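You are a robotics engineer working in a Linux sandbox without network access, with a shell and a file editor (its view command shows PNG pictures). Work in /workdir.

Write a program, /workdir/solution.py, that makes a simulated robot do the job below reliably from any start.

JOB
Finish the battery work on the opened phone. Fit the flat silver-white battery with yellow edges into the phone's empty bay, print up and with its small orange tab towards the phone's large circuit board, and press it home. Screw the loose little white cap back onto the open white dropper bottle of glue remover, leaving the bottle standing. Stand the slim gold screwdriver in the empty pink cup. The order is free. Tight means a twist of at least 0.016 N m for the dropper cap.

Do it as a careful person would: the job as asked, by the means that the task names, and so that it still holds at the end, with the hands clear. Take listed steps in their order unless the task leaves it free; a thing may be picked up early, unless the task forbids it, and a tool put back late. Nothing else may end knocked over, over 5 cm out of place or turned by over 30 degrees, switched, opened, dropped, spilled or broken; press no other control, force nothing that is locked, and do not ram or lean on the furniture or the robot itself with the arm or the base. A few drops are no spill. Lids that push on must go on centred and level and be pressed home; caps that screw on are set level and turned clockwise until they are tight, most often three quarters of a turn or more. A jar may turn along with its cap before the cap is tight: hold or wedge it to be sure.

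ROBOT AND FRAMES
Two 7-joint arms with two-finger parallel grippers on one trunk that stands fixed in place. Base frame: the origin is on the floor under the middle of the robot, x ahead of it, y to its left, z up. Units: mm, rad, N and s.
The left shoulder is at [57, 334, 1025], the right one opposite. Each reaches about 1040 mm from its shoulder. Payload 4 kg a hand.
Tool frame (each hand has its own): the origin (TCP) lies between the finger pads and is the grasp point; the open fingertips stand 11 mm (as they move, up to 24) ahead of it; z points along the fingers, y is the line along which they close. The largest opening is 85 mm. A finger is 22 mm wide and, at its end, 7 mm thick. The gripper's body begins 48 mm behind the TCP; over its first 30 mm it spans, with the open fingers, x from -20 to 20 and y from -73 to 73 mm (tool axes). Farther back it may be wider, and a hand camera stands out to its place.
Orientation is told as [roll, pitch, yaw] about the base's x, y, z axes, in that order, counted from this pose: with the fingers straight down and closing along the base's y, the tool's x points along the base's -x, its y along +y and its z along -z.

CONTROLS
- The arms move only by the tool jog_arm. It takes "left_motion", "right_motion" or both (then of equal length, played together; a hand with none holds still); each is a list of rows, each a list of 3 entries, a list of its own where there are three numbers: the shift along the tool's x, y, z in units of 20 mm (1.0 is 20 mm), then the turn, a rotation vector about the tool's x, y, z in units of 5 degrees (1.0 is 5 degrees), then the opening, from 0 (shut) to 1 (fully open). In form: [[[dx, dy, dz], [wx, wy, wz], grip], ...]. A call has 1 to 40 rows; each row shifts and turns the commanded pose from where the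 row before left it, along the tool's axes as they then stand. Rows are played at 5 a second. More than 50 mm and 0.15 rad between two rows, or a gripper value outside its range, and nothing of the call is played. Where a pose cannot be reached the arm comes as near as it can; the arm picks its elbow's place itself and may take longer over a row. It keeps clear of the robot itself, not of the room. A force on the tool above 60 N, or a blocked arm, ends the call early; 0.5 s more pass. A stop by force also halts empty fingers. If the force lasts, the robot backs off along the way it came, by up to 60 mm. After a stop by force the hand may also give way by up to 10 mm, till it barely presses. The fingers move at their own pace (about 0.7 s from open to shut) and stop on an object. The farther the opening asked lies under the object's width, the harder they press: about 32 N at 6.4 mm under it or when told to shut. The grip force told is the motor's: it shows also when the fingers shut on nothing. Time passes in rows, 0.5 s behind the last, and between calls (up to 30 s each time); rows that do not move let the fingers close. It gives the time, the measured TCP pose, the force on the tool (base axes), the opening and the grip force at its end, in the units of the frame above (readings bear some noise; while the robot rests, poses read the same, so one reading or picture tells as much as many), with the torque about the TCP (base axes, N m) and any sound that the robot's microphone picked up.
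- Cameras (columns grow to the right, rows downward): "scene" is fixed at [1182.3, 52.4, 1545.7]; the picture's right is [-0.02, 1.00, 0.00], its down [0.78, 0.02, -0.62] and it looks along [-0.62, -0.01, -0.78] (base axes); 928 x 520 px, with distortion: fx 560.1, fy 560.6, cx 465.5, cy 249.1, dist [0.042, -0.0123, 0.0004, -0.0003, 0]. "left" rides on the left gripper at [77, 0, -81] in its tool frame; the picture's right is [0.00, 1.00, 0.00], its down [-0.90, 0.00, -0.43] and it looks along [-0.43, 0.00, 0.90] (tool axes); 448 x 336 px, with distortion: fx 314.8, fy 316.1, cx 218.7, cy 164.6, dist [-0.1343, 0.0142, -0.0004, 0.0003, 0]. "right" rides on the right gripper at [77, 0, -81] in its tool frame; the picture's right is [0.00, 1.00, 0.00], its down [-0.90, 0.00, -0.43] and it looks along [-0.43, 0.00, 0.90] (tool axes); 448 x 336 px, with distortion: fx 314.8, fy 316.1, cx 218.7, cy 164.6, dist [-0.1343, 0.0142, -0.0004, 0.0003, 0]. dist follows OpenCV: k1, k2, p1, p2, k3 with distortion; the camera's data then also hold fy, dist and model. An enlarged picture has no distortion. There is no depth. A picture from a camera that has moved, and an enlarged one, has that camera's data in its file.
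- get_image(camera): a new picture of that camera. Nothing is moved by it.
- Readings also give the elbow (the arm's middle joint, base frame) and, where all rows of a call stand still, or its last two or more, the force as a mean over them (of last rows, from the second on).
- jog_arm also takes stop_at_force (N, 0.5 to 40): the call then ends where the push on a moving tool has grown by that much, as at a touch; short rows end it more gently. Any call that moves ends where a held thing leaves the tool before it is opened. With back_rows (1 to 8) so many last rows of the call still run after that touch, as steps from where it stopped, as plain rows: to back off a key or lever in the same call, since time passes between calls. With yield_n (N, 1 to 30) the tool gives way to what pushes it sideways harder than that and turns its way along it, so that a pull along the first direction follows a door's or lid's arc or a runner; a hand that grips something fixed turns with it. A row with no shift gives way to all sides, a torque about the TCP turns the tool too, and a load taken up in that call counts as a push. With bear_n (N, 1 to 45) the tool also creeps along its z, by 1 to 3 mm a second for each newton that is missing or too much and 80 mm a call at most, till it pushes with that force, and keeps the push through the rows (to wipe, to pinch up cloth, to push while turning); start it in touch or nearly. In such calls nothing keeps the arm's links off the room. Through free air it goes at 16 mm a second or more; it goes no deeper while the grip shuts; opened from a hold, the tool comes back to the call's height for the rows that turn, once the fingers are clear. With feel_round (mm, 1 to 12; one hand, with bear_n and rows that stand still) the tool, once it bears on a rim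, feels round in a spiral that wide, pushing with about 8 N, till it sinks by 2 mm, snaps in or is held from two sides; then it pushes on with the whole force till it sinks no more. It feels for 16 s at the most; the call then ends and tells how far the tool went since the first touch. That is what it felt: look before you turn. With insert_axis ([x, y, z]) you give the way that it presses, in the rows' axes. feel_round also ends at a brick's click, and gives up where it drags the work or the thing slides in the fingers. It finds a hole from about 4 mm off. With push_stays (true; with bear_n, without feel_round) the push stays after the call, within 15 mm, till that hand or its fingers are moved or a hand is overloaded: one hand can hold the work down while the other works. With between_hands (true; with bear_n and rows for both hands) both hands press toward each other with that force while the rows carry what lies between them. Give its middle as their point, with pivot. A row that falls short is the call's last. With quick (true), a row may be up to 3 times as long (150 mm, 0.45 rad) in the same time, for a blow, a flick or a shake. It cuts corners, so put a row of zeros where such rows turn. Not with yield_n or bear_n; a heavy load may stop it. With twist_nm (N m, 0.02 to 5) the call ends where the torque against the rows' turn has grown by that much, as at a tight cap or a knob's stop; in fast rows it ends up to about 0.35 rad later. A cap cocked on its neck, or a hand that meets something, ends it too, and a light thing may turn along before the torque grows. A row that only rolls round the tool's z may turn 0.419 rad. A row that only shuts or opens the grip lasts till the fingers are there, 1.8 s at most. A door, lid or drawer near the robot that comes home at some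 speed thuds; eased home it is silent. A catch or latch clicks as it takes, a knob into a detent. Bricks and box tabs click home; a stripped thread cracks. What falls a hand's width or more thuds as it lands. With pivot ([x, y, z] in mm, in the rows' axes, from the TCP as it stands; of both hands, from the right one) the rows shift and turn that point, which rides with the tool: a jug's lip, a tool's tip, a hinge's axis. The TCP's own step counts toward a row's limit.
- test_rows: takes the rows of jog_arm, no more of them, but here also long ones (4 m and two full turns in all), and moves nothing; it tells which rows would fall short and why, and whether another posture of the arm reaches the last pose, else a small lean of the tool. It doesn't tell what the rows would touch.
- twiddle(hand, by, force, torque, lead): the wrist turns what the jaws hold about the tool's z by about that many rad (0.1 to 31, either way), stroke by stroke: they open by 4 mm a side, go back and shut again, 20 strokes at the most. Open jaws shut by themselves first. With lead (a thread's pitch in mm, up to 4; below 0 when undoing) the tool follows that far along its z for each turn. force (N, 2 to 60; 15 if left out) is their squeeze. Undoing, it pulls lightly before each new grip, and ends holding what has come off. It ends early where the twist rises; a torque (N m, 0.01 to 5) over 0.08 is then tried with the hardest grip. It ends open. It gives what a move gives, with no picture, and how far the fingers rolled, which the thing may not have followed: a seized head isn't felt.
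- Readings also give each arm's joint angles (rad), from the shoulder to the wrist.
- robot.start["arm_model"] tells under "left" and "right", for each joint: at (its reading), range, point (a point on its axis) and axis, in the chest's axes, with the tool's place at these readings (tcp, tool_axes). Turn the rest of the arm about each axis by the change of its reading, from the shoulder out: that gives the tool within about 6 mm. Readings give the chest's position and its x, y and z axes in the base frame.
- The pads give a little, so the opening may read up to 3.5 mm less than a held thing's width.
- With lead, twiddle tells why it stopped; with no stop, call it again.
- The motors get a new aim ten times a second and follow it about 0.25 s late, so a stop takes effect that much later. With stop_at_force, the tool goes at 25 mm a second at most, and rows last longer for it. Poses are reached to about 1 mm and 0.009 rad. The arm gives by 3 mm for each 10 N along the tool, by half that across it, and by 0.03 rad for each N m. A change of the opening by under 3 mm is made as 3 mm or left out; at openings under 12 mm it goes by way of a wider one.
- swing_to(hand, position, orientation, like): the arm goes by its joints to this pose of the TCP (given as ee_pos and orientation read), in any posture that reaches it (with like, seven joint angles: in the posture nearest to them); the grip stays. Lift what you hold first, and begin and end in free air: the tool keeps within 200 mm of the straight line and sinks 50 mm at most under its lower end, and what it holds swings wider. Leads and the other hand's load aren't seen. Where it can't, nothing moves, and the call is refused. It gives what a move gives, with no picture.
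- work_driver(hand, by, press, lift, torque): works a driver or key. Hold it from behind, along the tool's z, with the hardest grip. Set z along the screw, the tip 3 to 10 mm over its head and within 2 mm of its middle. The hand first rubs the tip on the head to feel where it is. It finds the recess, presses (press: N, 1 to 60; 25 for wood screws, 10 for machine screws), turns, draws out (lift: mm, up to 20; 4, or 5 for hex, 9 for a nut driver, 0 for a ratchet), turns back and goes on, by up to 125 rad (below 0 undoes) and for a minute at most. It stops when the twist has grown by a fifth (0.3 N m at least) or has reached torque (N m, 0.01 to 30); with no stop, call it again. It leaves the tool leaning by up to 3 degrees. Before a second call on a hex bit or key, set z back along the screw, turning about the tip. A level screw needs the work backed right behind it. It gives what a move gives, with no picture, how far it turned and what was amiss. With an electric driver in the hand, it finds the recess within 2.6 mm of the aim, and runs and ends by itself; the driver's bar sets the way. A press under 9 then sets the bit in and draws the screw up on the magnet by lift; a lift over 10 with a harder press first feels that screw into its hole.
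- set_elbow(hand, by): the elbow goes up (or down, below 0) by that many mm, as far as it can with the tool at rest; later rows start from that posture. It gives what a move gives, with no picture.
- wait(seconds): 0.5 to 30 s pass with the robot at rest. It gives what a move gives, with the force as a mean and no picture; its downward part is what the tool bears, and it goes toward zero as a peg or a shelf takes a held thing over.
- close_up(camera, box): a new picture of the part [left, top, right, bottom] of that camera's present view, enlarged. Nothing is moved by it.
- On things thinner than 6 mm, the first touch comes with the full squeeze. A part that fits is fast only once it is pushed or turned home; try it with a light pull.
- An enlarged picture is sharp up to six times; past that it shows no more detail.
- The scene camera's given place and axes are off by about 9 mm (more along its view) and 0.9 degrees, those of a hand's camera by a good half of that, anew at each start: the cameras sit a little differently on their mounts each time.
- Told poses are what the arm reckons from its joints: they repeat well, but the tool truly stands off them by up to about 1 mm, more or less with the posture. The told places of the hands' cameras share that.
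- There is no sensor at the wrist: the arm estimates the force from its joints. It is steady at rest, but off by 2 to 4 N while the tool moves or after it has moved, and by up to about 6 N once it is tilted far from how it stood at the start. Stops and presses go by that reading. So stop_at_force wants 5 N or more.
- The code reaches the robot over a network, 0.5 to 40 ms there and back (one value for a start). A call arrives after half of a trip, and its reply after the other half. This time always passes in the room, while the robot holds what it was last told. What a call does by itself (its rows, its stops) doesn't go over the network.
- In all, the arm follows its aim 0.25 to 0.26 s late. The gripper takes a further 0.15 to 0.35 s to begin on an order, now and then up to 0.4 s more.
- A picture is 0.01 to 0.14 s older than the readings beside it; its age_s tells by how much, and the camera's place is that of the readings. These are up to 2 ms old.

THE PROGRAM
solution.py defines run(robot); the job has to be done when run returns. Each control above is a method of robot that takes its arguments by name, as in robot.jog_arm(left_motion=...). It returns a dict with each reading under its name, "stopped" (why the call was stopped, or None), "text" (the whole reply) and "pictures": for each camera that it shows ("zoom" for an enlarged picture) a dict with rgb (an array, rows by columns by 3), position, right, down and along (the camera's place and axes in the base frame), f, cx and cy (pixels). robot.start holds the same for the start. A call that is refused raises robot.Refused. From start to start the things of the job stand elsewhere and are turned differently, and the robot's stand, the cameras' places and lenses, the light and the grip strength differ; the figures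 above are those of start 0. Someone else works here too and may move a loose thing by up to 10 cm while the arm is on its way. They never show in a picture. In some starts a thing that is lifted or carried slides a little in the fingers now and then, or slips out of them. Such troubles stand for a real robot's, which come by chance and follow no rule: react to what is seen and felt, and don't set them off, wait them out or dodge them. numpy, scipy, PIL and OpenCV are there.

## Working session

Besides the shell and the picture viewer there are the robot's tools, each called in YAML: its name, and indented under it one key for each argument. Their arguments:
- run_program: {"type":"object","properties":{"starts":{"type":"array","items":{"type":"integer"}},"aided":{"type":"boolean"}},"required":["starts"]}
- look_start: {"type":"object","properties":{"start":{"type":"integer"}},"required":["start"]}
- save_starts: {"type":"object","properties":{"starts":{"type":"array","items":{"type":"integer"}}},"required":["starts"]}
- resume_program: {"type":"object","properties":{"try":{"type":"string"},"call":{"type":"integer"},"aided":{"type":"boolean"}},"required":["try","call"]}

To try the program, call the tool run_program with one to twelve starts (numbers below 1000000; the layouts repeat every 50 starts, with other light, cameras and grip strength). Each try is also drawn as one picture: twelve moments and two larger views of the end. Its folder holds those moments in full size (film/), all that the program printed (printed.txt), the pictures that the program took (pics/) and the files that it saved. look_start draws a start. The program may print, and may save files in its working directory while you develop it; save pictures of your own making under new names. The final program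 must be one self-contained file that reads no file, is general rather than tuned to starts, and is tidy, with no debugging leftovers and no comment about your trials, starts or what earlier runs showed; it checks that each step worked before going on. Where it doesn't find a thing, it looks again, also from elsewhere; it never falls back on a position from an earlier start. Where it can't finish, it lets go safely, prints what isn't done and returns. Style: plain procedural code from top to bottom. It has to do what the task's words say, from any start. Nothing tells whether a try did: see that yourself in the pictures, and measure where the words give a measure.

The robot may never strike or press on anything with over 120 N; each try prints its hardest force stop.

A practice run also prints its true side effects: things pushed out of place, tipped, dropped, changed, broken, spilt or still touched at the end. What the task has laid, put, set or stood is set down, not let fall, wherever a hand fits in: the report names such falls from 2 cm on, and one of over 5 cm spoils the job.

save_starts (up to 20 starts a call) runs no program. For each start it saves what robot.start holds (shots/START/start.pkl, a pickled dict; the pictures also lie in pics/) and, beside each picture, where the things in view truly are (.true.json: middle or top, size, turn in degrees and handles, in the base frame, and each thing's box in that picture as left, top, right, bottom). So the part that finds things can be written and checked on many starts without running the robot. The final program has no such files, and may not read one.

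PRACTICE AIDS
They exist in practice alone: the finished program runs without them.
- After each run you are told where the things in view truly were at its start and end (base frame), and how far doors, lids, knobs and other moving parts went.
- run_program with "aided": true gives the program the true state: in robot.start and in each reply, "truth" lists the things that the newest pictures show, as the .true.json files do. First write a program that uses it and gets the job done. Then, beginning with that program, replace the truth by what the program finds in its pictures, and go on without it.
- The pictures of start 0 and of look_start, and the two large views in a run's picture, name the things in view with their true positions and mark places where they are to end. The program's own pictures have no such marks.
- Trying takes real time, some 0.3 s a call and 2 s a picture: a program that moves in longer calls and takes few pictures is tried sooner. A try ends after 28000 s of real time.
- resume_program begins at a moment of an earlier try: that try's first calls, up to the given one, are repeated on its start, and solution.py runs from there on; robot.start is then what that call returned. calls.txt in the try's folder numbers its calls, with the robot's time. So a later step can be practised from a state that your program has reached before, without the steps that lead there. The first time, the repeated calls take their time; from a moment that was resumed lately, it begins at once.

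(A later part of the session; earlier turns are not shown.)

```bash
cd /workdir; cat src/d_models.py src/e_kinds.py src/f_mount.py
```

```text
# ---------------------------------------------------------------- what the things look like
# A thing is told by its edges. Each row of an edge table holds a point, the edge's direction, a way across
# the edge, and whether that way is sure to lead to the brighter side (1) or may lead to either (0).

def lightness(rgb):
    return np.log(rgb.mean(2) + 150)


def warmth(rgb):
    return np.log((rgb[..., :2].mean(2) + 25) / (rgb[..., 2] + 25))


def blueness(rgb):
    return np.log((rgb[..., 2] + 25) / (rgb[..., 0] + 25))


def pinkness(rgb):
    return np.log((rgb[..., 0] + 25) / (rgb[..., 1] + 25))


def edge_rows(points, directions, across, sure):
    points = np.asarray(points, float).reshape(-1, 3)
    return np.c_[points, np.broadcast_to(directions, points.shape), np.broadcast_to(across, points.shape),
                 np.broadcast_to(sure, len(points))]


def patch_edges(x0, x1, y0, y1, z, bright, spacing):
    """The outline of a level rectangle that is brighter (1) or darker (-1) than what lies around it."""
    corners = np.array([(x0, y0, z), (x1, y0, z), (x1, y1, z), (x0, y1, z)], float)
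    sides = []
    for a, b in zip(corners, np.roll(corners, -1, axis=0)):
        count = max(2, round(norm(b - a) / spacing))
        shares = 0.05 + 0.9 * (np.arange(count) + 0.5) / count
        sides.append(edge_rows(a + np.outer(shares, b - a), unit(b - a), bright * np.cross(UP, unit(b - a)), 1))
    return np.vstack(sides)


def spun(pair, angles):
    """A (radius, height) pair turned about the z axis."""
    return np.stack(np.broadcast_arrays(pair[0] * np.cos(angles), pair[0] * np.sin(angles), pair[1]), -1)


def turned_edges(profile, eye, up, spacing, shaded):
    """The edges that a solid of revolution shows to the eye.

    A shaded solid is plain white: faces are the brighter the more they look up, and its outline may be darker or
    brighter than what is behind it. Any other solid stands out by its colour and shows its outline alone.
    """
    profile = np.array([(0, profile[0][1]), *profile, (0, profile[-1][1])], float)
    runs = np.diff(profile, axis=0)
    lengths = np.linalg.norm(runs, axis=1)
    normals = runs[:, ::-1] * [1, -1] / lengths[:, None]
    rows = []
    for k in range(1, len(runs)):
        angles = np.linspace(0, 2 * np.pi, max(8, int(2 * np.pi * profile[k, 0] / spacing)), endpoint=False)
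        points, rounds = spun(profile[k], angles), spun((1, 0), angles + np.pi / 2)
        lower, upper = spun(normals[k - 1], angles), spun(normals[k], angles)
        shows = [((eye - points) * normal).sum(1) > 0 for normal in (lower, upper)]
        rows.append(edge_rows(points, rounds, -(lower + upper), not shaded)[shows[0] != shows[1]])
        if shaded:
            step = (upper - lower) @ up
            onward = spun(runs[k] / lengths[k], angles) * np.sign(step)[:, None]
            rows.append(edge_rows(points, rounds, onward, 1)[shows[0] & shows[1] & (np.abs(step) > 0.2)])
    for start, run, length, normal in zip(profile, runs, lengths, normals):
        count = round(length / spacing)
        for radius, height in (start + run * (i + 0.5) / count for i in range(count if abs(normal[0]) > 0.1 else 0)):
            cosine = (normal[0] * radius - normal[1] * (eye[2] - height)) / (normal[0] * norm(eye[:2]) + 1e-9)
            if abs(cosine) < 1:
                angles = math.atan2(eye[1], eye[0]) + math.acos(cosine) * np.array([-1, 1])
                rows.append(edge_rows(spun((radius, height), angles), spun(run / length, angles), -spun(normal, angles), not shaded))
    rows = np.vstack(rows)
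    ways = (eye - rows[:, :3]) / np.linalg.norm(eye - rows[:, :3], axis=1, keepdims=True)
    path = rows[:, None, :3] + ways[:, None] * np.arange(1.0, 60.0)[:, None]
    radii = np.interp(path[..., 2], profile[1:-1, 1], profile[1:-1, 0], left=0, right=0)
    return rows[~(np.linalg.norm(path[..., :2], axis=-1) < radii - 0.15).any(1)]


# ---------------------------------------------------------------- finding edges in pictures

def edges_in_picture(view, edges, p, R):
    """Where the edges lie in the picture, and the unit steps that lead across them there."""
    points = edges[:, :3] @ R.T + p
    pixels = project(view, points)
    along = project(view, points + 0.1 * edges[:, 3:6] @ R.T) - pixels
    across = along[:, ::-1] * [-1, 1] / (np.linalg.norm(along, axis=1, keepdims=True) + 1e-9)
    towards = project(view, points + 0.1 * edges[:, 6:9] @ R.T) - pixels
    return pixels, across * np.where((towards * across).sum(1, keepdims=True) < 0, -1, 1)


def edges_of(kind, view, p, R, spacing):
    return kind["edges"](R.T @ (view["position"] - p), R[2], spacing)


def edge_fields(view, kind, blur):
    """At each pixel the direction in which the image brightens, and that direction's double angle."""
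    image = cv2.GaussianBlur(kind["channel"](view["rgb"]), (0, 0), blur)
    gx, gy = (cv2.Sobel(image, cv2.CV_32F, dx, 1 - dx) / 8 * blur * 2.5 for dx in (1, 0))
    power = gx * gx + gy * gy + kind["contrast"] ** 2
    fields = np.dstack([gx / np.sqrt(power), gy / np.sqrt(power), (gx * gx - gy * gy) / power, 2 * gx * gy / power])
    return fields * cv2.erode(view["free"], np.ones((5, 5), np.uint8))[..., None]


def field_weights(edges, across):
    (nx, ny), sure = across.T, edges[:, 9]
    return np.float32([sure * nx, sure * ny, (1 - sure) * (nx * nx - ny * ny), (1 - sure) * 2 * nx * ny]).T


def agreement(view, kind, p, R):
    """How well the picture shows the thing at this pose: 1 at best, about 0 for anything else."""
    edges = edges_of(kind, view, p, R, kind["spacing"] / 3)
    pixels, across = edges_in_picture(view, edges, p, R)
    fields = edge_fields(view, kind, max(1.2, 0.25 * kind["grain"] * pixels_per_mm(view, p)))
    total = (sample(fields, pixels[None])[0] * field_weights(edges, across)).sum()
    return total / max(in_sight(view, pixels[None]).sum(), 0.4 * len(edges))


def scan(view, kind, middle, half, turns, count=1):
    """Slides the thing's edges over a level square, in each of the turns; gives the best (score, place, turn)s."""
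    step = kind["grain"]
    fields = edge_fields(view, kind, max(0.8, 0.6 * step * pixels_per_mm(view, middle)))
    grid = plan_grid(middle, half, step)
    to_pixels = view["lens"] @ view["axes"].T
    scores = np.zeros((len(turns), *grid.shape[:2]), np.float32)
    for score, R in zip(scores, turns):
        edges = edges_of(kind, view, middle, R, kind["spacing"])
        for point, weights in zip(edges[:, :3], field_weights(edges, edges_in_picture(view, edges, middle, R)[1])):
            warp = to_pixels @ np.column_stack([(0, step, 0), (step, 0, 0), grid[0, 0] + R @ point - view["position"]])
            score += cv2.warpPerspective(fields, warp, score.shape, flags=cv2.INTER_NEAREST | cv2.WARP_INVERSE_MAP) @ weights
        score /= len(edges)
    found = []
    for _ in range(count):
        k, i, j = np.unravel_index(scores.argmax(), scores.shape)
        found.append((scores[k, i, j], grid[i, j], turns[k]))
        alike = [n for n, R in enumerate(turns) if angle_between(R, turns[k]) < 30]
        scores[alike, max(0, i - 5):i + 6, max(0, j - 5):j + 6] = -1
    return found


def nearest_edges(view, image, kind, p, R, reach):
    """Looks across each of the thing's edges for the step in the image; gives the points, their pixels and ways across."""
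    edges = edges_of(kind, view, p, R, kind["spacing"] / 3)
    pixels, across = edges_in_picture(view, edges, p, R)
    span = reach * pixels_per_mm(view, p) + 2
    offsets = np.arange(-span, span + 0.01, 0.5)
    line = pixels[:, None] + offsets[:, None] * across[:, None]
    values = sample(image, line)
    steps, offsets = values[:, 8:] - values[:, :-8], offsets[4:-4]
    steps = np.where(edges[:, 9:] > 0, steps, np.abs(steps))
    peak = (steps * (1 - 0.5 * (offsets / offsets[0]) ** 2)).argmax(1)
    height = steps[np.arange(len(peak)), peak]
    weights = np.clip(steps - 0.6 * height[:, None], 0, None) * (np.abs(np.arange(len(offsets)) - peak[:, None]) < 7)
    found_at = pixels + across * ((weights * offsets).sum(1) / (weights.sum(1) + 1e-9))[:, None]
    found = in_sight(view, line).all(1) & (height > kind["contrast"])
    return edges[found, :3], found_at[found], across[found]


def fit(views, kind, p, R, slack, reach):
    """Fits the thing's pose to its edges in the views.

    slack tells how far each of three shifts (mm, base axes) and three turns (degrees, the thing's axes) may be
    off. Gives the pose and how well the views agree with it.
    """
    images = [cv2.GaussianBlur(kind["channel"](view["rgb"]), (0, 0), 1.0) for view in views]
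    slack, x = np.array(slack, float), np.zeros(6)

    def posed(x):
        return p + x[:3], R @ rot(np.radians(x[3:]))

    def gaps(x):
        place, turn = posed(x)
        return np.concatenate([((project(view, points @ turn.T + place) - pixels) * across).sum(1) / pixels_per_mm(view, p)
                               for view, (points, pixels, across) in zip(views, found)])

    fine = max(0.6, 1.5 / pixels_per_mm(views[0], p))
    for reach in np.geomspace(max(reach, fine), fine, 4):
        found = [nearest_edges(view, image, kind, *posed(x), reach) for view, image in zip(views, images)]
        for _ in range(3):
            weights = 1 / (1 + (gaps(x) / (0.2 + reach / 4)) ** 2)
            x = bettered(lambda x: np.r_[gaps(x) * weights / 0.3, x / slack], x, slack)
    return *posed(x), np.mean([agreement(view, kind, *posed(x)) for view in views])


# ---------------------------------------------------------------- the things of the job
# Frames: the mat's is on its top face, the phone's in the middle of the bay's floor with x towards the main board,
# the battery's in the middle of its label with x towards the tab. The turned things have z along their axis, from
# their foot; the screwdriver's runs from its middle towards the tip.

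MAT_HALF, MAT_THICKNESS = np.array([96.0, 163.0]), 3.0
BATTERY_WIDTH, BATTERY_THICKNESS = 62.5, 4.2
CAP = [(6.6, 0), (6.6, 9), (2.75, 9), (1.1, 21)]
BOTTLE = [(11.4, 0), (11.4, 28), (5.5, 34), (5.5, 38)]
CUP = [(20.5, 0), (25.6, 61)]
DRIVER_HANDLE = [(6.0, -53), (5.4, -50), (4.0, -47.5), (4.8, -44), (4.8, -19), (4.0, -8), (4.8, 10), (4.7, 20), (3.7, 29), (1.7, 36.5)]
DRIVER_TIP = 53.0


def finger_edges(eye, up, spacing):
    """The pale strips on the camera's side of the fully open fingers, in the tool frame."""
    along = np.outer(np.arange(-24.5, 6, spacing / 2), UP)
    across = np.outer(np.linspace(45.3, 48.6, 6), [0, 1, 0])
    return np.vstack([rows for side in (-1, 1) for rows in (
        edge_rows(along + [11, side * 44.3, 0], UP, [0, side, 0], 1), edge_rows(along + [11, side * 49.6, 0], UP, [0, -side, 0], 1),
        edge_rows(side * across + [11, 0, -26.2], [0, 1, 0], UP, 1), edge_rows(side * across + [11, 0, 8.5], [0, 1, 0], UP, 0))])


def mat_edges(eye, up, spacing):
    return patch_edges(-MAT_HALF[0], MAT_HALF[0], -MAT_HALF[1], MAT_HALF[1], -0.5, 1, spacing)


def board_edges(eye, up, spacing):
    return np.vstack([patch_edges(-64.4, -50.5, -24, 24, 1.2, -1, spacing), patch_edges(52.9, 73.3, -25.2, -6.3, 2.8, 1, spacing),
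                      patch_edges(54.2, 78.6, -3.4, 6.6, 3.3, 1, spacing)])


def phone_edges(eye, up, spacing):
    return np.vstack([patch_edges(-43.7, 43.7, -7.9, 7.9, 0, -1, spacing), board_edges(eye, up, spacing)])


def battery_edges(eye, up, spacing):
    return np.vstack([patch_edges(39.0, 41.5, -30.5, 30.5, 0, 1, spacing), patch_edges(-41.5, -38.5, -30.5, 30.5, 0, 1, spacing),
                      patch_edges(45, 53.5, 15.5, 22.5, -1.5, 1, spacing)])


def cap_edges(eye, up, spacing):
    return turned_edges(CAP, eye, up, spacing, True)


def bottle_edges(eye, up, spacing):
    return turned_edges(BOTTLE, eye, up, spacing, True)


def cup_edges(eye, up, spacing):
    angles = np.linspace(0, 2 * np.pi, int(145 / spacing), endpoint=False)
    mouth = edge_rows(spun((23.0, CUP[-1][1]), angles), spun((1, 0), angles + np.pi / 2), spun((1, 0), angles), 1)
    return np.vstack([turned_edges(CUP, eye, up, spacing, False), mouth])


def driver_edges(eye, up, spacing):
    return turned_edges(DRIVER_HANDLE, eye, up, spacing, False)


UPRIGHT = [np.eye(3)]
LYING_FLAT = [yawed(heading) for heading in range(0, 360, 5)]
ON_ITS_SIDE = [turn @ rot([0, math.pi / 2, 0]) for turn in LYING_FLAT]

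# contrast is the least step that counts as an edge, grain the step of a search, spacing that of the edge points and
# sure the least agreement that is believed. size and centre frame a close picture. At rest a thing has one of its
# turns and its origin is `rest` over the bench, give or take slack (see fit).
KINDS = {
    "fingers": dict(edges=finger_edges, channel=lightness, contrast=0.03, grain=1.0, spacing=8.0),
    "mat": dict(edges=mat_edges, channel=blueness, contrast=0.15, grain=3.0, spacing=30.0),
    "boards": dict(edges=board_edges, channel=lightness, contrast=0.06, grain=2.0, spacing=8.0),
    "phone": dict(edges=phone_edges, channel=lightness, contrast=0.06, grain=2.5, spacing=10.0, sure=0.72,
                  size=170, centre=0, turns=LYING_FLAT, rest=6.5, slack=(5, 5, 3, 0.5, 5, 5)),
    "battery": dict(edges=battery_edges, channel=warmth, contrast=0.12, grain=2.0, spacing=9.0, sure=0.75,
                    size=115, centre=0, turns=LYING_FLAT, rest=BATTERY_THICKNESS, slack=(5, 5, 8, 8, 8, 5)),
    "cap": dict(edges=cap_edges, channel=lightness, contrast=0.015, grain=0.8, spacing=2.5, sure=0.55,
                size=32, centre=10, turns=UPRIGHT, rest=0.0, slack=(3, 3, 0.05, 0.1, 0.1, 0.1)),
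    "bottle": dict(edges=bottle_edges, channel=lightness, contrast=0.015, grain=1.0, spacing=4.0, sure=0.45,
                   size=52, centre=21, turns=UPRIGHT, rest=0.0, slack=(3, 3, 0.05, 0.1, 0.1, 0.1)),
    "cup": dict(edges=cup_edges, channel=pinkness, contrast=0.07, grain=2.0, spacing=9.0, sure=0.6,
                size=100, centre=32, turns=UPRIGHT, rest=0.0, slack=(5, 5, 0.1, 0.1, 0.1, 0.1)),
    "driver": dict(edges=driver_edges, channel=warmth, contrast=0.2, grain=2.0, spacing=6.0, sure=0.75,
                   size=120, centre=0, turns=ON_ITS_SIDE, rest=4.8, slack=(5, 5, 0.3, 5, 0.5, 0.1)),
}

# ---------------------------------------------------------------- the hand camera's true place

def matched_spots(views, middle):
    """Rays to spots of the bench that show in several views, and which views show each spot."""
    pixels = [project(view, plan_grid(middle, 170, 0.6)).astype(np.float32) for view in views]
    plans = [sample(view["rgb"].mean(2), uv) for view, uv in zip(views, pixels)]
    usable = [cv2.erode(in_sight(view, uv).astype(np.uint8), np.ones((25, 25), np.uint8)) for view, uv in zip(views, pixels)]
    patch, reach = 11, 30
    edge = patch + reach
    corners = cv2.goodFeaturesToTrack(plans[0][edge:-edge, edge:-edge], 150, 0.02, 10, blockSize=7,
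                                      mask=usable[0][edge:-edge, edge:-edge])[:, 0].astype(int) + edge
    rays = np.tile(UP, (len(corners), len(views), 1))
    seen = np.zeros((len(corners), len(views)))
    for k, (x, y) in enumerate(corners):
        template = plans[0][y - patch:y + patch + 1, x - patch:x + patch + 1]
        for i, view in enumerate(views):
            match = cv2.matchTemplate(plans[i][y - edge:y + edge + 1, x - edge:x + edge + 1], template, cv2.TM_CCOEFF_NORMED)
            _, best, _, (a, b) = cv2.minMaxLoc(match)
            if best < 0.85 or min(a, b) == 0 or max(a, b) == 2 * reach or not usable[i][y + b - reach, x + a - reach]:
                continue
            fine = [(low - high) / (2 * (low + high - 2 * best) - 1e-9) if i else 0.0
                    for low, high in (match[b, [a - 1, a + 1]], match[[b - 1, b + 1], a])]
            spot = np.array([[[x + a - reach + fine[0], y + b - reach + fine[1]]]])
            rays[k, i], seen[k, i] = camera_rays(view, sample(pixels[i], spot))[0], 1.0
    return rays[seen.sum(1) >= 3], seen[seen.sum(1) >= 3]


def fingers_as_seen(views):
    """Where the open fingers' TCP shows in the camera's axes, or None if they can't be made out."""
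    camera = ARMS["camera"]
    views = [dict(camera, rgb=view["rgb"]) for view in views]
    _, p, R = max((scan(views[0], KINDS["fingers"], z * UP, 18, [np.eye(3)])[0] for z in range(-15, 16, 2)),
                  key=lambda found: found[0])
    p, _, score = fit(views, KINDS["fingers"], p, R, [5, 5, 5, 1, 1, 1], 2.5)
    return (p - camera["position"]) @ camera["axes"] if score > 0.4 else None


def fit_mount(views, middle):
    """Finds how the hand camera truly sits on its mount, so that its views of the bench and of the fingers agree."""
    rays, seen = matched_spots(views, middle)
    fingers = fingers_as_seen(views)
    axes, places = (np.array([view[key] for view in views]) for key in ("axes", "position"))

    def misses(x, weights):
        wobble = x[6:].reshape(-1, 6)
        eyes = places + axes @ x[3:6] + wobble[:, 3:]
        directions = np.einsum("nij,knj->kni", axes @ rot(wobble[:, :3]) @ rot(x[:3]), rays)
        across = np.eye(3) - directions[..., None] * directions[..., None, :]
        weighted = across * weights[..., None, None]
        spots = np.linalg.solve(weighted.sum(1) + 1e-9 * np.eye(3), np.einsum("knij,nj->ki", weighted, eyes)[..., None])
        sights = spots[:, None, :, 0] - eyes
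        return np.einsum("knij,knj->kni", across, sights) / np.linalg.norm(sights, axis=-1, keepdims=True) * views[0]["lens"][0, 0]

    def errors(x):
        camera = remounted(ARMS["camera"], x[:6])
        off_fingers = np.zeros(3) if fingers is None else camera["position"] + camera["axes"] @ fingers
        return np.r_[(misses(x, weights) * np.sqrt(weights)[..., None]).ravel() / 0.3, off_fingers / 0.15, x / slack]

    slack = np.r_[[0.01] * 3, [4.0, 4.0, 8.0], ([0.0007] * 3 + [0.3] * 3) * len(views)]
    x, weights = np.zeros(len(slack)), seen
    for scale in (8, 4, 2, 1, 0.6, 0.5, 0.5):
        x = bettered(errors, x, slack)
        for _ in range(3):
            weights = seen / (1 + (np.linalg.norm(misses(x, weights), axis=-1) / scale) ** 2) ** 2
    return x[:6]
```

```bash
cd /workdir; cat src/g_bench.py src/h_battery.py
```

```text
# ---------------------------------------------------------------- getting about the bench

BENCH_HEIGHT = 760.0
HEADROOM = 70.0
WORK_AREA = np.array([(-105.0, -200.0), (105.0, 370.0)])
READY = {"left": (np.array([600.0, 200.0, 1000.0]), lean(-10, 25)), "right": (np.array([600.0, -260.0, 1050.0]), lean(10, 25, -70))}

# Equipment crowds the bench around the work area: x and y on the mat, heading, half sizes, height.
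EQUIPMENT = [(262, -50, 0, (150, 180), 185), (262, 330, 0, (150, 200), 65), (20, 337, 5, (85, 48), 18),
             (-14, -332, -116, (77, 86), 165), (-84, -362, -110, (100, 25), 177), (-77, -255, 0, (14, 14), 90)]
# The room that a thing takes around and over its origin: half sizes, radius, height.
BULK = {"phone": [((88, 37), 0, 11)], "cap": [((0, 0), 7, 21)], "cup": [((0, 0), 26, 61)],
        "bottle": [((0, 0), 11.5, 32), ((0, 0), 7, 39)]}


def on_mat(x, y, z=0.0):
    p, R = THINGS["mat"]
    return p + R @ [x, y, z]


def floor_at(p):
    """The height of the mat, or of the table where the place is beside the mat."""
    middle, R = THINGS["mat"]
    return middle[2] - MAT_THICKNESS * (np.abs((p - middle) @ R)[:2] > MAT_HALF).any()


def blocks_of(name):
    p, R = THINGS[name]
    return [(p, heading_of(R[:, 0]), half_sizes, radius, p[2] + height) for half_sizes, radius, height in BULK.get(name, [])]


def obstacles(*but):
    """Blocks for the equipment and for the things as they were last seen."""
    middle, R = THINGS["mat"]
    blocks = [(on_mat(x, y), heading_of(R[:, 0]) + heading, half_sizes, 0, middle[2] + height)
              for x, y, heading, half_sizes, height in EQUIPMENT]
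    return blocks + [block for name in THINGS if name not in but for block in blocks_of(name)]


def room_at(poses, opening, blocks):
    points = hand_points(opening)
    return min(clearance(points @ R.T + p, blocks) for p, R in poses)


def roomiest(hand, choices, opening, blocks, enough):
    """Of several lists of poses that are all in reach, the first that leaves enough room, or else the most."""
    choices = [poses for poses in choices if all(reachable(hand, *pose) for pose in poses)]
    rooms = [min(enough, room_at(poses, opening, blocks)) for poses in choices]
    return choices[int(np.argmax(rooms))] if choices and max(rooms) > 0 else None


def travel(robot, hand, p, R, step=25.0):
    """Goes to a pose, in an arch if the straight way would come too near to something."""
    start, blocks = tool_pose(hand), obstacles()
    needed = min(15.0, room_at([start, (p, R)], width(hand), blocks) - 2)
    for rise in (0, 30, 60, 100, 150):
        corners = [start, (start[0] + rise * UP, start[1]), (p + rise * UP, R)]
        way = [pose for pair in zip(corners, corners[1:]) for pose in poses_between(*pair, step)]
        if room_at(way, width(hand), blocks) > needed:
            break
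    if rise:
        follow(robot, hand, way)
        if not move(robot, hand, *way[-1], step):
            return False
    return move(robot, hand, p, R, step)


def back_off(robot, hand):
    """Lifts the empty hand clear of the work and opens it."""
    shift(robot, hand, 55 * UP, 12, 1)
    set_fingers(robot, hand, FULL_OPENING)


def go_home(robot, hand):
    """Takes the hand to its ready pose, with the arm in the posture that it first had there."""
    p, R = READY[hand]
    options = {"like": ARMS["posture"][hand]} if hand in ARMS["posture"] else {}
    if options:
        travel(robot, hand, p, R)
    orientation = Rotation.from_matrix(R @ FINGERS_DOWN).as_euler("xyz").tolist()
    keep(robot.swing_to(hand=hand, position=p.tolist(), orientation=orientation, **options))
    ARMS["posture"].setdefault(hand, list(ARMS["reading"][hand + "_joint angles"]))


def face(robot, at, distance, aside=0.0, tilt=45.0, roll=0.0):
    """Points the hand camera at a place; it keeps farther off for room and leans more for reach where it has to."""
    blocks = obstacles() + [(at, 0, (1000, 1000), 0, on_mat(0, 0, HEADROOM - 15)[2])]
    for R in (lean(outward("left", at) + aside, steeper, roll) for steeper in np.arange(tilt, 81, 3)):
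        camera = hand_camera(np.zeros(3), R)
        for p in (at - farther * camera["axes"][:, 2] - camera["position"] for farther in distance + np.arange(0, 300, 10)):
            if room_at([(p, R)], width("left"), blocks) > 15:
                break
        if reachable("left", p, R):
            return travel(robot, "left", p, R)
    return False


# ---------------------------------------------------------------- finding the things

# Views for finding the camera's true place: x and y on the mat, distance, aside, tilt, roll.
SURVEY = [(-20, 65, 260, 10, 35, 0), (-20, 175, 220, 25, 45, 0), (-30, 95, 190, 0, 25, 45), (-20, -15, 220, -20, 40, 0),
          (-20, 85, 200, 0, 65, 0), (-20, 125, 300, -5, 45, -45), (0, 20, 360, 10, 40, 0)]


def mat_in_scene(view):
    """The middle of the largest patch of the mat's blue, or None."""
    red, green, blue = (cv2.GaussianBlur(view["rgb"], (0, 0), 1) + 10).transpose(2, 0, 1)
    mask = (blue > 1.5 * red) & (green > 1.3 * red) & (green > 0.5 * blue) & (green < 0.9 * blue) & (blue > 80)
    mask = cv2.morphologyEx(mask.astype(np.uint8), cv2.MORPH_OPEN, np.ones((3, 3), np.uint8))
    if mask.sum() < 500:
        return None
    _, labels, stats, _ = cv2.connectedComponentsWithStats(cv2.morphologyEx(mask, cv2.MORPH_CLOSE, np.ones((9, 9), np.uint8)))
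    areas = stats[1:, cv2.CC_STAT_AREA]
    rows, columns = np.nonzero(np.isin(labels, 1 + np.flatnonzero(areas > 0.15 * areas.max())) & (mask > 0))
    middle = cv2.minAreaRect(on_plane(view, np.c_[columns, rows], BENCH_HEIGHT)[:, :2].astype(np.float32))[0]
    return at_height(middle, BENCH_HEIGHT)


def survey(robot):
    """Finds the mat, and how the hand camera sits on its mount; False if the mat can't be made out."""
    middle = mat_in_scene(as_view(robot.get_image(camera="scene")["pictures"]["scene"]))
    if middle is None:
        return False
    THINGS["mat"] = middle, np.eye(3)
    p, R = tool_pose("left")
    view = as_view(robot.get_image(camera="left")["pictures"]["left"])
    ARMS["camera"], ARMS["mount"] = dict(view, position=R.T @ (view["position"] - p), axes=R.T @ view["axes"]), np.zeros(6)
    go_home(robot, "left")
    views = []
    for x, y, *stance in SURVEY:
        face(robot, on_mat(x, y), *stance)
        views.append(look(robot))
    ARMS["mount"] = fit_mount(views, on_mat(*SURVEY[0][:2], 5))
    views = [remounted(view, ARMS["mount"]) for view in views]
    _, p, R = scan(views[-1], KINDS["mat"], middle, 60, [yawed(heading) for heading in range(-30, 31, 2)])[0]
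    p, R, score = fit(views, KINDS["mat"], p, R, (10, 10, 10, 0.01, 0.01, 3), 8.0)
    THINGS["mat"] = p, yawed(heading_of(R[:, 0]))
    return score > 0.4


def resting(name, p):
    """The place at the height that a thing has when it rests there, on the bench or on the phone."""
    on_phone = name != "phone" and "phone" in THINGS and gap_to(p[None] - 100 * UP, blocks_of("phone")[0]) < 0
    return at_height(p, (THINGS["phone"][0][2] + 4 if on_phone else floor_at(p)) + KINDS[name]["rest"])


def best_fit(view, kind, p, spread, turns, slack=None):
    """The pose near a place that agrees best with the view, and that agreement."""
    fits = [fit([view], kind, q, R, slack or kind["slack"], 2 * kind["grain"]) for _, q, R in scan(view, kind, p, spread, turns, 3)]
    return max(fits, key=lambda found: found[2])


def sight(robot, name, p, turns, spread=5.0, slack=None):
    """Looks closely for a thing near a place; gives its pose, or None if it isn't there."""
    kind = KINDS[name]
    view = look(robot, p + kind["centre"] * turns[0][:, 2], kind["size"] + 2 * spread)
    p, R, score = best_fit(view, kind, p, spread, turns, slack)
    return (p, R) if score > kind["sure"] else None


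def still_there(robot, name):
    """Checks from where the camera stands that a thing is about where it was last seen, and notes its pose anew."""
    pose = sight(robot, name, THINGS[name][0], [THINGS[name][1]])
    THINGS[name] = pose or THINGS[name]
    return pose is not None


def confirm(robot, name, p):
    """Notes a thing's pose if it shows at the same spot near this place from two sides."""
    kind, poses = KINDS[name], []
    for aside, tilt in ((0, 52), (-25, 60), (25, 60)):
        face(robot, p + kind["centre"] * UP, max(200, 1.2 * kind["size"]), aside, tilt)
        pose = sight(robot, name, resting(name, p), kind["turns"], 12 * kind["grain"])
        for earlier in poses if pose else []:
            if norm(flat(earlier[0] - pose[0])) < 3 and angle_between(earlier[1], pose[1]) < 8:
                THINGS[name] = earlier
                return True
        poses += [pose] if pose else []
        if aside and not poses:
            break
    return False


def locate(robot, name):
    """Finds a thing: where it was last seen or tile by tile over the work area, and then again from other sides."""
    kind = KINDS[name]
    pitch = 105 if kind["size"] < 60 else 210
    xs, ys = (np.linspace(low + pitch / 2, high - pitch / 2, math.ceil((high - low) / pitch)) for low, high in WORK_AREA.T)
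    near = [THINGS[name][0]] if name in THINGS else []
    tiles = sorted((on_mat(x, y) for x in xs for y in ys), key=lambda p: norm(p - (near + [tool_pose("left")[0]])[0]))
    for aside, tilt in ((0, 52), (-25, 62), (25, 62)):
        for tile in (resting(name, p) for p in near + tiles):
            face(robot, tile + kind["centre"] * UP, 130 + pitch, aside, tilt)
            view = look(robot, tile + kind["centre"] * UP, pitch + kind["size"])
            p, _, score = best_fit(view, kind, tile, 0.6 * pitch, kind["turns"])
            if score > 0.8 * kind["sure"] and confirm(robot, name, p):
                return True
    THINGS.pop(name, None)
    return False


# ---------------------------------------------------------------- the battery

SEAT = np.array([-1.45, 0.0, 5.5])
BATTERY_OPENING = 70.0
CARRIED_OVER_SEAT = 13.0


def seat(lift=0.0):
    """The battery's pose when it is home in the phone, or that much above."""
    p, R = THINGS["phone"]
    return p + R @ (SEAT + lift * UP), R


def seat_offset():
    """How the battery lies against its seat: a shift, and a turn in degrees."""
    (p, R), (q, Q) = seat(), THINGS["battery"]
    return R.T @ (q - p), np.degrees(rotvec(R.T @ Q))


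def battery_grip(p, R, tilt, depth=3.6, opening=BATTERY_WIDTH):
    """The tool's pose with the finger heels beside the middle of a battery, `depth` under its label."""
    turn = R @ lean(0, tilt)
    return p + R @ [1.5, 0, -depth] - turn @ finger_heel(opening), turn


def pick_battery(robot):
    """Takes the battery by its long edges; gives its pose in the hand, or None."""
    tilts = [tilt for tilt in (36, 33, 30, *range(39, 61, 3)) if reachable("left", *battery_grip(*seat(50), tilt))]
    way = roomiest("left", [[battery_grip(*THINGS["battery"], tilt)] for tilt in tilts], BATTERY_OPENING, obstacles("phone"), 6)
    if way is None:
        return None
    tilt = slope_of(-THINGS["battery"][1].T @ way[0][1])
    for name, (p, R) in (("phone", seat()), ("battery", THINGS["battery"])):
        travel(robot, "left", *battery_grip(p + R @ [-15, 0, 55], R, tilt))
        if not still_there(robot, name):
            locate(robot, name)
            return None
    p, R = THINGS["battery"]
    ARMS["opening"]["left"] = BATTERY_OPENING
    if not (move(robot, "left", *battery_grip(p, R, tilt, -30)) and
            settle(robot, "left", *battery_grip(p, R, tilt, -3, BATTERY_OPENING))):
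        return None
    feel(robot, "left", -9 * R[:, 2])
    depth = (p - tool_point("left", finger_heel(width("left")))) @ R[:, 2]
    if depth < 1.5 or not settle(robot, "left", *battery_grip(p, R, tilt, depth - 0.6)):
        return None
    set_fingers(robot, "left", 52)
    place, _ = in_hand("left", p, R)
    return (place * [1, 0, 1], lean(0, tilt).T) if abs(width("left") - BATTERY_WIDTH) < 3 else None


def lay_battery(robot, held):
    """Carries the held battery over the bay, lines it up there by sight and lets it down; False if that fails."""
    start = tool_pose("left")
    over = carrying_to(*seat(CARRIED_OVER_SEAT), held)
    lifted = at_height(start[0], max(over[0][2], start[0][2] + 8)), start[1]
    if not (move(robot, "left", *lifted, 8) and move(robot, "left", *over, 12) and holding("left")):
        return False
    view = look(robot, seat(8)[0] + 35 * seat()[1][:, 0], 100)
    *phone, phone_score = fit([view], KINDS["boards"], *THINGS["phone"], (2, 2, 0.2, 0.1, 0.1, 0.3), 3.0)
    *battery, battery_score = best_fit(view, KINDS["battery"], carried("left", held)[0], 8, [carried("left", held)[1]],
                                       (3, 1, 0.5, 0.3, 4, 0.7))
    if phone_score < 0.55 or battery_score < 0.7 or norm(phone[0] - THINGS["phone"][0]) > 2:
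        if move(robot, "left", *lifted, 12) and move(robot, "left", *start, 5):
            set_fingers(robot, "left", BATTERY_OPENING)
        return False
    THINGS["phone"], held = tuple(phone), in_hand("left", *battery)
    if not (settle(robot, "left", *carrying_to(*seat(8), held)) and holding("left")):
        return False
    feel(robot, "left", -7 * seat()[1][:, 2])
    set_fingers(robot, "left", BATTERY_OPENING)
    return True


def press_battery(robot):
    """Presses on the battery's middle with the closed fingers, harder and harder until it snaps home."""
    p, R = seat()
    turns = [R @ lean(0, tilt) for tilt in range(39, 70, 3)]
    turn = next((turn for turn in turns if reachable("left", p - turn @ finger_heel(0) + 30 * UP, turn)), turns[-1])
    ARMS["opening"]["left"], ARMS["heard"] = 0.0, ""
    if not (travel(robot, "left", p - turn @ finger_heel(0) + 30 * UP, turn) and
            settle(robot, "left", p - turn @ finger_heel(0) + 6 * UP, turn) and feel(robot, "left", -11 * UP)):
        return False
    for force in (10, 16, 22, 28, 34):
        follow(robot, "left", [], 10, bear_n=force, insert_axis=(turn.T @ unit(press_way("left"))).tolist(), push_stays=True)
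        if "snap" in ARMS["heard"] or ARMS["reading"]["stopped"]:
            break
    return "snap" in ARMS["heard"]


def fit_battery(robot):
    """Brings the battery into the bay and presses it home, starting over whenever a step goes wrong."""
    for _ in range(10):
        if "phone" not in THINGS and not locate(robot, "phone") or not locate(robot, "battery"):
            return False
        offset, turn = seat_offset()
        if norm(offset[:2]) < 2.5 and norm(turn) < 2.5:
            home = press_battery(robot)
            back_off(robot, "left")
            if home:
                return True
            continue
        held = pick_battery(robot)
        if held:
            lay_battery(robot, held)
            THINGS["battery"] = carried("left", held)
        back_off(robot, "left")
    return False
```

```bash
cd /workdir; cat src/i_cap.py src/j_driver.py src/k_run.py; cat tmp/mk.sh tmp/devlog.py tmp/o.sh tmp/ed.py
```

```text
# ---------------------------------------------------------------- the cap

CAP_WIDTH, CAP_OPENING = 13.2, 26.0
CAP_SET_ON, CAP_SCREWED_DOWN = 40.3, 38.4
STROKE = 50.0


def cap_grip(p, heading, tilt, height=2.0, opening=CAP_WIDTH):
    """The tool's pose with the finger heels beside an upright cap, `height` over its foot."""
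    R = lean(heading, tilt)
    return p + yawed(heading) @ [-0.5, 0, height] - R @ finger_heel(opening), R


def stroke_ends(tilt):
    """The tool's poses at the start and the end of one stroke on the bottle."""
    p = THINGS["bottle"][0] + CAP_SET_ON * UP
    return [cap_grip(p, outward("left", p) + side * STROKE / 2, tilt, 1.5) for side in (1, -1)]


def screwing_tilts():
    return [tilt for tilt in (40, 35, 45, 50, 55, 60) if all(reachable("left", *pose) for pose in stroke_ends(tilt))]


def pick_cap(robot):
    """Takes the standing cap by its skirt; gives its foot in the tool frame and the hand's tilt, or None."""
    p = THINGS["cap"][0]
    choices = [[cap_grip(p, outward("left", p) + aside, tilt)] for tilt in screwing_tilts() for aside in (0, 15, -15, 30, -30, 45, -45)]
    way = roomiest("left", choices, CAP_OPENING, obstacles("cap"), 10)
    if way is None:
        return None
    heading, tilt = heading_of(way[0][1][:, 2]), slope_of(-way[0][1])
    ARMS["opening"]["left"] = 50.0
    travel(robot, "left", *cap_grip(p + yawed(heading) @ [-45, 0, 45], heading, tilt))
    if not still_there(robot, "cap"):
        return None
    p = THINGS["cap"][0]
    ARMS["opening"]["left"] = CAP_OPENING
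    if not (move(robot, "left", *cap_grip(p, heading, tilt, 45)) and settle(robot, "left", *cap_grip(p, heading, tilt, 4, CAP_OPENING))):
        return None
    feel(robot, "left", -7 * UP)
    foot = at_height(p, tool_point("left", finger_heel(width("left")))[2])
    if abs(foot[2] - p[2]) > 2.5 or not settle(robot, "left", *cap_grip(foot, heading, tilt)):
        return None
    set_fingers(robot, "left", 0)
    return (in_hand("left", foot, np.eye(3))[0] * [1, 0, 1], tilt) if abs(width("left") - CAP_WIDTH) < 2.5 else None


def set_cap_on(robot, foot, tilt):
    """Carries the held cap to the bottle, lines it up by sight and lowers it onto the neck; False if that fails."""
    start, R = tool_pose("left"), stroke_ends(tilt)[0][1]
    behind = THINGS["bottle"][0] + yawed(heading_of(R[:, 2])) @ [-32, 0, 47]
    if not (shift(robot, "left", 12 * UP, 6, 1) and travel(robot, "left", behind - R @ foot, R, 12) and holding("left")):
        return False
    cap = sight(robot, "cap", tool_point("left", foot), UPRIGHT, 3, (1.5, 1.5, 0.1, 3, 3, 0.1))
    if not still_there(robot, "bottle"):
        if travel(robot, "left", start[0] + 12 * UP, start[1], 12) and move(robot, "left", start[0] - 0.3 * UP, start[1], 4):
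            set_fingers(robot, "left", CAP_OPENING)
        return False
    foot, bottle = in_hand("left", *cap)[0] if cap else foot, THINGS["bottle"][0]
    if not (move(robot, "left", bottle + 47 * UP - R @ foot, R, 8) and settle(robot, "left", bottle + 43.5 * UP - R @ foot, R)):
        return False
    return holding("left") and feel(robot, "left", -7 * UP) and abs((tool_point("left", foot) - bottle)[2] - CAP_SET_ON) < 2.5


def screw_stroke(robot, push):
    """Turns the held cap clockwise by one stroke while pushing on it, so that the table holds the bottle; then lets go."""
    p, R = tool_pose("left")
    axis = finger_heel(CAP_WIDTH) + 0.5 * R.T @ unit(flat(R[:, 2]))
    press = push * press_way("left")
    pressed = shift(robot, "left", press, 4, 1)
    p, R = tool_pose("left")
    turned = yawed(-STROKE) @ R
    if pressed and follow(robot, "left", poses_between((p, R), (p + (R - turned) @ axis, turned), turn=4, about=axis), 0):
        shift(robot, "left", -press, 4, 1)
    set_fingers(robot, "left", CAP_OPENING)
    return tool_point("left", axis)


def screw_cap(robot, pushes):
    """Grips the cap on the bottle anew for each stroke; False if it isn't there to be gripped."""
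    for push in pushes:
        tilts = screwing_tilts()
        ARMS["opening"]["left"] = CAP_OPENING
        if not tilts or not move(robot, "left", *stroke_ends(tilts[0])[0], 8, finger_heel(CAP_WIDTH)):
            return False
        bottle = THINGS["bottle"][0]
        cap = sight(robot, "cap", bottle + 39 * UP, UPRIGHT, 4)
        if cap:
            THINGS["bottle"] = at_height(cap[0], bottle[2]), np.eye(3)
        settle(robot, "left", *stroke_ends(tilts[0])[0])
        set_fingers(robot, "left", 0)
        if abs(width("left") - CAP_WIDTH) > 2.5:
            return False
        THINGS["bottle"] = at_height(screw_stroke(robot, push), bottle[2]), np.eye(3)
    return True


def cap_height(robot):
    """How high the cap's foot stands over the bottle's, seen from the side; None if it isn't on the standing bottle."""
    for aside in (0, -25, 25):
        face(robot, THINGS["bottle"][0] + 35 * UP, 220, aside, 78)
        view = look(robot, THINGS["bottle"][0] + 32 * UP, 80)
        p, R, bottle_score = best_fit(view, KINDS["bottle"], THINGS["bottle"][0], 8, UPRIGHT)
        q, _, cap_score = fit([view], KINDS["cap"], p + 39.5 * UP, R, (0.05, 0.05, 3, 0.1, 0.1, 0.1), 2.5)
        if bottle_score > 0.35 and cap_score > 0.45:
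            THINGS["bottle"] = p, np.eye(3)
            return q[2] - p[2]
    return None


def close_bottle(robot):
    """Sets the cap on the bottle and screws it tight, starting over whenever a step goes wrong."""
    for _ in range(6):
        if not (locate(robot, "bottle") and locate(robot, "cap")):
            return False
        grip = pick_cap(robot)
        if grip and set_cap_on(robot, *grip):
            THINGS.pop("cap")
            screw_stroke(robot, 4)
            screw_cap(robot, [4, 6, 8, 12, 12, 16, 16, 18, 18])
            back_off(robot, "left")
            height = cap_height(robot)
            if height is not None:
                return height < CAP_SCREWED_DOWN + 0.9
        else:
            back_off(robot, "left")
    return False


# ---------------------------------------------------------------- the screwdriver
# The right hand carries it while the left hand's camera watches from the side.

DRIVER_OPENING = 18.0
DRIVER_GRIP = 47.0
CUP_FLOOR = 4.5


def driver_grip(p, R, aside, tilt):
    """The tool's pose with the finger ends astride the butt of a lying screwdriver and the camera over its tip."""
    z = lean(outward("right", p) + aside, tilt)[:, 2]
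    y = unit(np.cross(z, R[:, 2]))
    return p - DRIVER_GRIP * R[:, 2] - (finger_end(10) - 4) * z, np.column_stack([np.cross(y, z), y, z])


def pick_driver(robot):
    """Takes the screwdriver by its butt; gives its pose in the hand, or None."""
    choices = [[driver_grip(*THINGS["driver"], aside, tilt)] for tilt in range(7, 32, 2) for aside in (-10, 10, 30, -30)]
    way = roomiest("right", choices, DRIVER_OPENING, obstacles(), 8)
    if way is None:
        return None
    (p, R), before = way[0], THINGS["driver"][0]
    ARMS["opening"]["right"] = DRIVER_OPENING
    if not travel(robot, "right", p - 70 * R[:, 2], R):
        return None
    if not (still_there(robot, "driver") and still_there(robot, "cup")):
        return None
    if not settle(robot, "right", p + flat(THINGS["driver"][0] - before) - 9 * R[:, 2], R, 12):
        return None
    feel(robot, "right", 18 * R[:, 2])
    shift(robot, "right", -0.5 * UP, rest=1)
    set_fingers(robot, "right", 0)
    place, turn = in_hand("right", *THINGS["driver"])
    return (place * [1, 0, 1], turn) if 6 < width("right") < 14 else None


def stand_driver(robot, held):
    """Lifts the held screwdriver, turns its tip down and lets it into the cup; False if that fails."""
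    start, cup = tool_pose("right"), THINGS["cup"][0]
    tip = held[0] + DRIVER_TIP * held[1][:, 2]
    over = cup + (CUP[-1][1] + 10) * UP
    turns = [lean(outward("right", cup) + aside, 65, 180) for aside in (0, 15, -15, 30)]
    way = roomiest("right", [[(at - R @ tip, R) for at in (over, cup + CUP_FLOOR * UP)] for R in turns], 30, obstacles("cup"), 10)
    if way is None:
        set_fingers(robot, "right", DRIVER_OPENING)
        return False
    R = way[0][1]
    lifted = start[0] + (over - tool_point("right", tip))[2] * UP, start[1]
    if not (move(robot, "right", *lifted, 12) and move(robot, "right", *way[0], 12, tip) and holding("right")):
        return False
    seen = sight(robot, "driver", carried("right", held)[0], [carried("right", held)[1]], 6, (6, 1.5, 6, 8, 8, 0.1))
    if not still_there(robot, "cup"):
        if move(robot, "right", *lifted, 12, tip) and move(robot, "right", *start, 8):
            set_fingers(robot, "right", DRIVER_OPENING)
        return False
    held = in_hand("right", *seen) if seen else held
    tip = held[0] + DRIVER_TIP * held[1][:, 2]
    down = THINGS["cup"][0] + (CUP_FLOOR + 3) * UP - 12 * unit(flat(R[:, 2]))
    if not (move(robot, "right", over - R @ tip, R, 8) and move(robot, "right", down - R @ tip, R, 8) and holding("right")):
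        return False
    set_fingers(robot, "right", 30)
    return shift(robot, "right", -50 * R[:, 2])


def driver_in_cup(robot):
    """Whether the screwdriver is seen standing in the cup, which stands upright."""
    leans = [yawed(heading) @ rot([0, math.radians(180 + slope), 0]) for heading in range(0, 360, 10) for slope in (20, 30)]
    for aside in (0, -25):
        face(robot, THINGS["cup"][0] + 55 * UP, 250, aside, 45)
        view = look(robot, THINGS["cup"][0] + 55 * UP, 130)
        p, _, cup_score = best_fit(view, KINDS["cup"], THINGS["cup"][0], 15, UPRIGHT)
        _, _, score = best_fit(view, KINDS["driver"], p + 52 * UP, 16, leans, (3, 3, 2, 5, 5, 0.1))
        if cup_score > KINDS["cup"]["sure"] and score > 0.45:
            return True
    return False


def put_driver_away(robot):
    """Stands the screwdriver in the cup, starting over whenever a step goes wrong."""
    for _ in range(6):
        if not (locate(robot, "cup") and locate(robot, "driver")):
            return False
        face(robot, (THINGS["cup"][0] + THINGS["driver"][0]) / 2 + 40 * UP, 400, -28, 60)
        go_home(robot, "right")
        held = pick_driver(robot)
        stood = held is not None and stand_driver(robot, held)
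        shift(robot, "right", 55 * UP, 12)
        go_home(robot, "right")
        if stood and driver_in_cup(robot):
            return True
    return False


# ---------------------------------------------------------------- the job

def run(robot):
    keep(robot.start)
    if not (survey(robot) or survey(robot)):
        print("Nothing is done: the work mat was not found.")
        return
    for name in ("bottle", "cap", "phone", "cup"):
        locate(robot, name)
    for step, what in ((fit_battery, "The battery is not home in the phone."), (close_bottle, "The cap is not tight on the bottle."),
                       (put_driver_away, "The screwdriver does not stand in the cup.")):
        if not step(robot):
            print(what)
        go_home(robot, "left")
#!/bin/bash
cd /workdir; cat src/[a-k]_*.py $1 tmp/devlog.py > solution.py; python -m pyflakes solution.py 2>/dev/null | grep -v redefinition; python -c "import ast;ast.parse(open('solution.py').read())"


# ---- development hooks (never part of the final file)
import builtins, pickle, traceback, time
_OUT = open('out.txt', 'w')
def print(*a, **k):
    builtins.print(*a, file=_OUT, flush=True, **k)
np.set_printoptions(precision=2, suppress=True, linewidth=200)
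DEV = {'log': [], 'stack': [], 'seen': {}, 'o': None, 'quiet': 0}
NAMES = {'phone battery': 'battery', 'opened phone': 'phone', 'dropper cap': 'cap', 'glue remover bottle': 'bottle', 'precision screwdriver': 'driver', 'pen cup': 'cup'}
def _clock(): return (ARMS['reading'] or {}).get('clock')
def _ind(): return '  ' * len(DEV['stack'])
def _truth(r):
    for t in r.get('truth') or []:
        if t['name'] == 'opened phone' and DEV['o'] is None: DEV['o'] = np.array(t['centre']) - [851, -37, 772]
    for t in r.get('truth') or []:
        if t['name'] in NAMES and not (t['name'] == 'dropper cap' and t['centre'][0] - DEV['o'][0] > 985):
            n = NAMES[t['name']]; old = DEV.setdefault('told', {}).get(n)
            if old is None or norm(np.subtract(old['centre'], t['centre'])) > 2.5 or abs(old['tilt'] - t['tilt']) > 3:
                print(_ind() + 'TRUTH', n, t['centre'], t['yaw'], t['tilt'], 't', _clock()); DEV['told'][n] = t
            DEV['seen'][n] = t
def C(n): return np.array(DEV['seen'][n]['centre'], float)
class Spy:
    def __init__(s, robot):
        s.r = robot; s.start = robot.start; s.Refused = robot.Refused; s.n = 0; _truth(robot.start)
    def __getattr__(s, name):
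        def call(**k):
            s.n += 1; DEV['calls'] = s.n
            r = getattr(s.r, name)(**k); _truth(r)
            if r.get('heard'): print(_ind() + 'HEARD', r['heard'], r.get('clock'))
            if r.get('stopped') and 'as much as was asked' not in r['stopped']: print(_ind() + 'STOPPED:', r['stopped'][:100], r.get('clock'))
            return r
        return call
def _fmt(v):
    if isinstance(v, Spy): return ''
    if isinstance(v, dict): return ''
    if isinstance(v, np.ndarray):
        if v.shape == (3, 3): return 'E' + str(Rotation.from_matrix(v).as_euler('xyz', degrees=True).round(1))
        return str(v.round(2)) if v.size < 8 else '..'
    if isinstance(v, (tuple, list)): return '(' + ' '.join(_fmt(a) for a in v[:6]) + ')'
    if isinstance(v, (float, np.floating)): return '%.2f' % v
    return str(v)
def _trace(name, args=True, enter=False, only_false=False):
    f = globals()[name]
    def g(*a, **k):
        label = name + ' ' + (' '.join(x for x in map(_fmt, a[:args] if args is not True else a) if x) if args else '')
        if enter: print(_ind() + '>', label, 't', _clock(), 'call', DEV.get('calls'))
        DEV['stack'].append(name + ''.join(':' + x for x in a[1:2] if isinstance(x, str)))
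        try: r = f(*a, **k)
        finally: DEV['stack'].pop()
        if not (only_false and r): print(_ind() + label, '->', _fmt(r), 't', _clock())
        return r
    globals()[name] = g
_look = look
def look(robot, at=None, size=None):
    v = _look(robot, at, size)
    DEV['log'].append(dict(tag='/'.join(DEV['stack']), at=at, size=size, view=dict(v, rgb=v['rgb'].astype(np.uint8), free=v['free'].astype(np.uint8)), seen=dict(DEV['seen']), pose=tool_pose('left'), right=tool_pose('right'), width=width('left'), o=DEV['o'], things=dict(THINGS), clock=_clock(), fits=[], call=DEV['calls']))
    return v
def _kind(kind): return [n for n, k in KINDS.items() if k['edges'] is kind['edges']][0]
_fit = fit
def fit(views, kind, p, R, slack, reach):
    r = _fit(views, kind, p, R, slack, reach); n = _kind(kind)
    if DEV['log']: DEV['log'][-1]['fits'].append((n, len(views), p, R, slack, reach, r))
    if not DEV['quiet']: print(_ind() + 'fit', n, len(views), _fmt(r), '#%d' % (len(DEV['log']) - 1))
    return r
_best = best_fit
def best_fit(view, kind, p, spread, turns, slack=None):
    DEV['quiet'] = 1; r = _best(view, kind, p, spread, turns, slack); DEV['quiet'] = 0
    if DEV['log']: DEV['log'][-1].setdefault('best', []).append((_kind(kind), p, spread, turns if len(turns) < 3 else None, slack, r))
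    print(_ind() + ('tile' if spread > 40 else 'best'), _kind(kind), _fmt(r), '#%d' % (len(DEV['log']) - 1))
    return r
_feel = feel
def feel(robot, hand, by):
    p = tool_pose(hand)[0]; r = _feel(robot, hand, by)
    print(_ind() + 'feel', r, 'went', (tool_pose(hand)[0] - p).round(1), 'heel', tool_point(hand, finger_heel(width(hand))).round(1), 'F', ARMS['reading'][hand + '_ft_force'])
    return r
_move = move
def move(robot, hand, p, R, *a, **k):
    r = _move(robot, hand, p, R, *a, **k)
    if not r: print(_ind() + 'MOVE FAILED', hand, _fmt((p, R)), 'at', _fmt(tool_pose(hand)), np.array(ARMS['reading'][hand + '_joint angles']))
    return r
_trace('sight', 0, only_false=True)
for _n in ('face', 'travel', 'settle', 'roomiest'): _trace(_n, 2, only_false=True)
for _n in ('locate',): _trace(_n, 2, enter=True)
for _n in ('confirm', 'still_there', 'fit_mount'): _trace(_n, 2)
for _n in list(globals()):
    if callable(globals()[_n]) and _n.startswith(('pick_', 'lay_', 'press_b', 'screw_', 'stand_', 'set_cap', 'fit_battery', 'close_bottle', 'nudge', 'drag', 'right_cap', 'survey', 'put_')): _trace(_n, 0, enter=True)
    elif callable(globals()[_n]) and _n.endswith(('_is_home', '_is_down', '_in_cup', 'seat_offset', 'cap_height')): _trace(_n, 0)
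_run = run
def run(robot):
    t0 = time.time()
    try: _run(Spy(robot))
    except Exception:
        print(traceback.format_exc()); builtins.print(traceback.format_exc()[-600:])
    finally:
        print('END', _clock(), 'calls', DEV.get('calls'), 'pics', len(DEV['log']), 'real', round(time.time() - t0))
        for n, t in DEV['seen'].items(): print('  ', n, t['centre'], t['yaw'], t['tilt'])
        pickle.dump(DEV['log'], open('log.pkl', 'wb'))
#!/bin/bash
# brief view of a run's log: hides the routine search lines
cat /workdir/runs/$1/out.txt | grep -v -E "^ *(tile|> locate|confirm .* True|fit (fingers|mat)|fit_mount)" | grep -v -E "^ {6,}best" | sed -E 's/ +/ /2g; s/\[ /[/g; s/-0\. /0 /g' | cut -c1-${2:-150}
def sub(path, old, new):
    path = '/workdir/src/' + path if '/' not in path else path
    s = open(path).read()
    assert old in s, (path, old)
    open(path, 'w').write(s.replace(old, new, 1))
```

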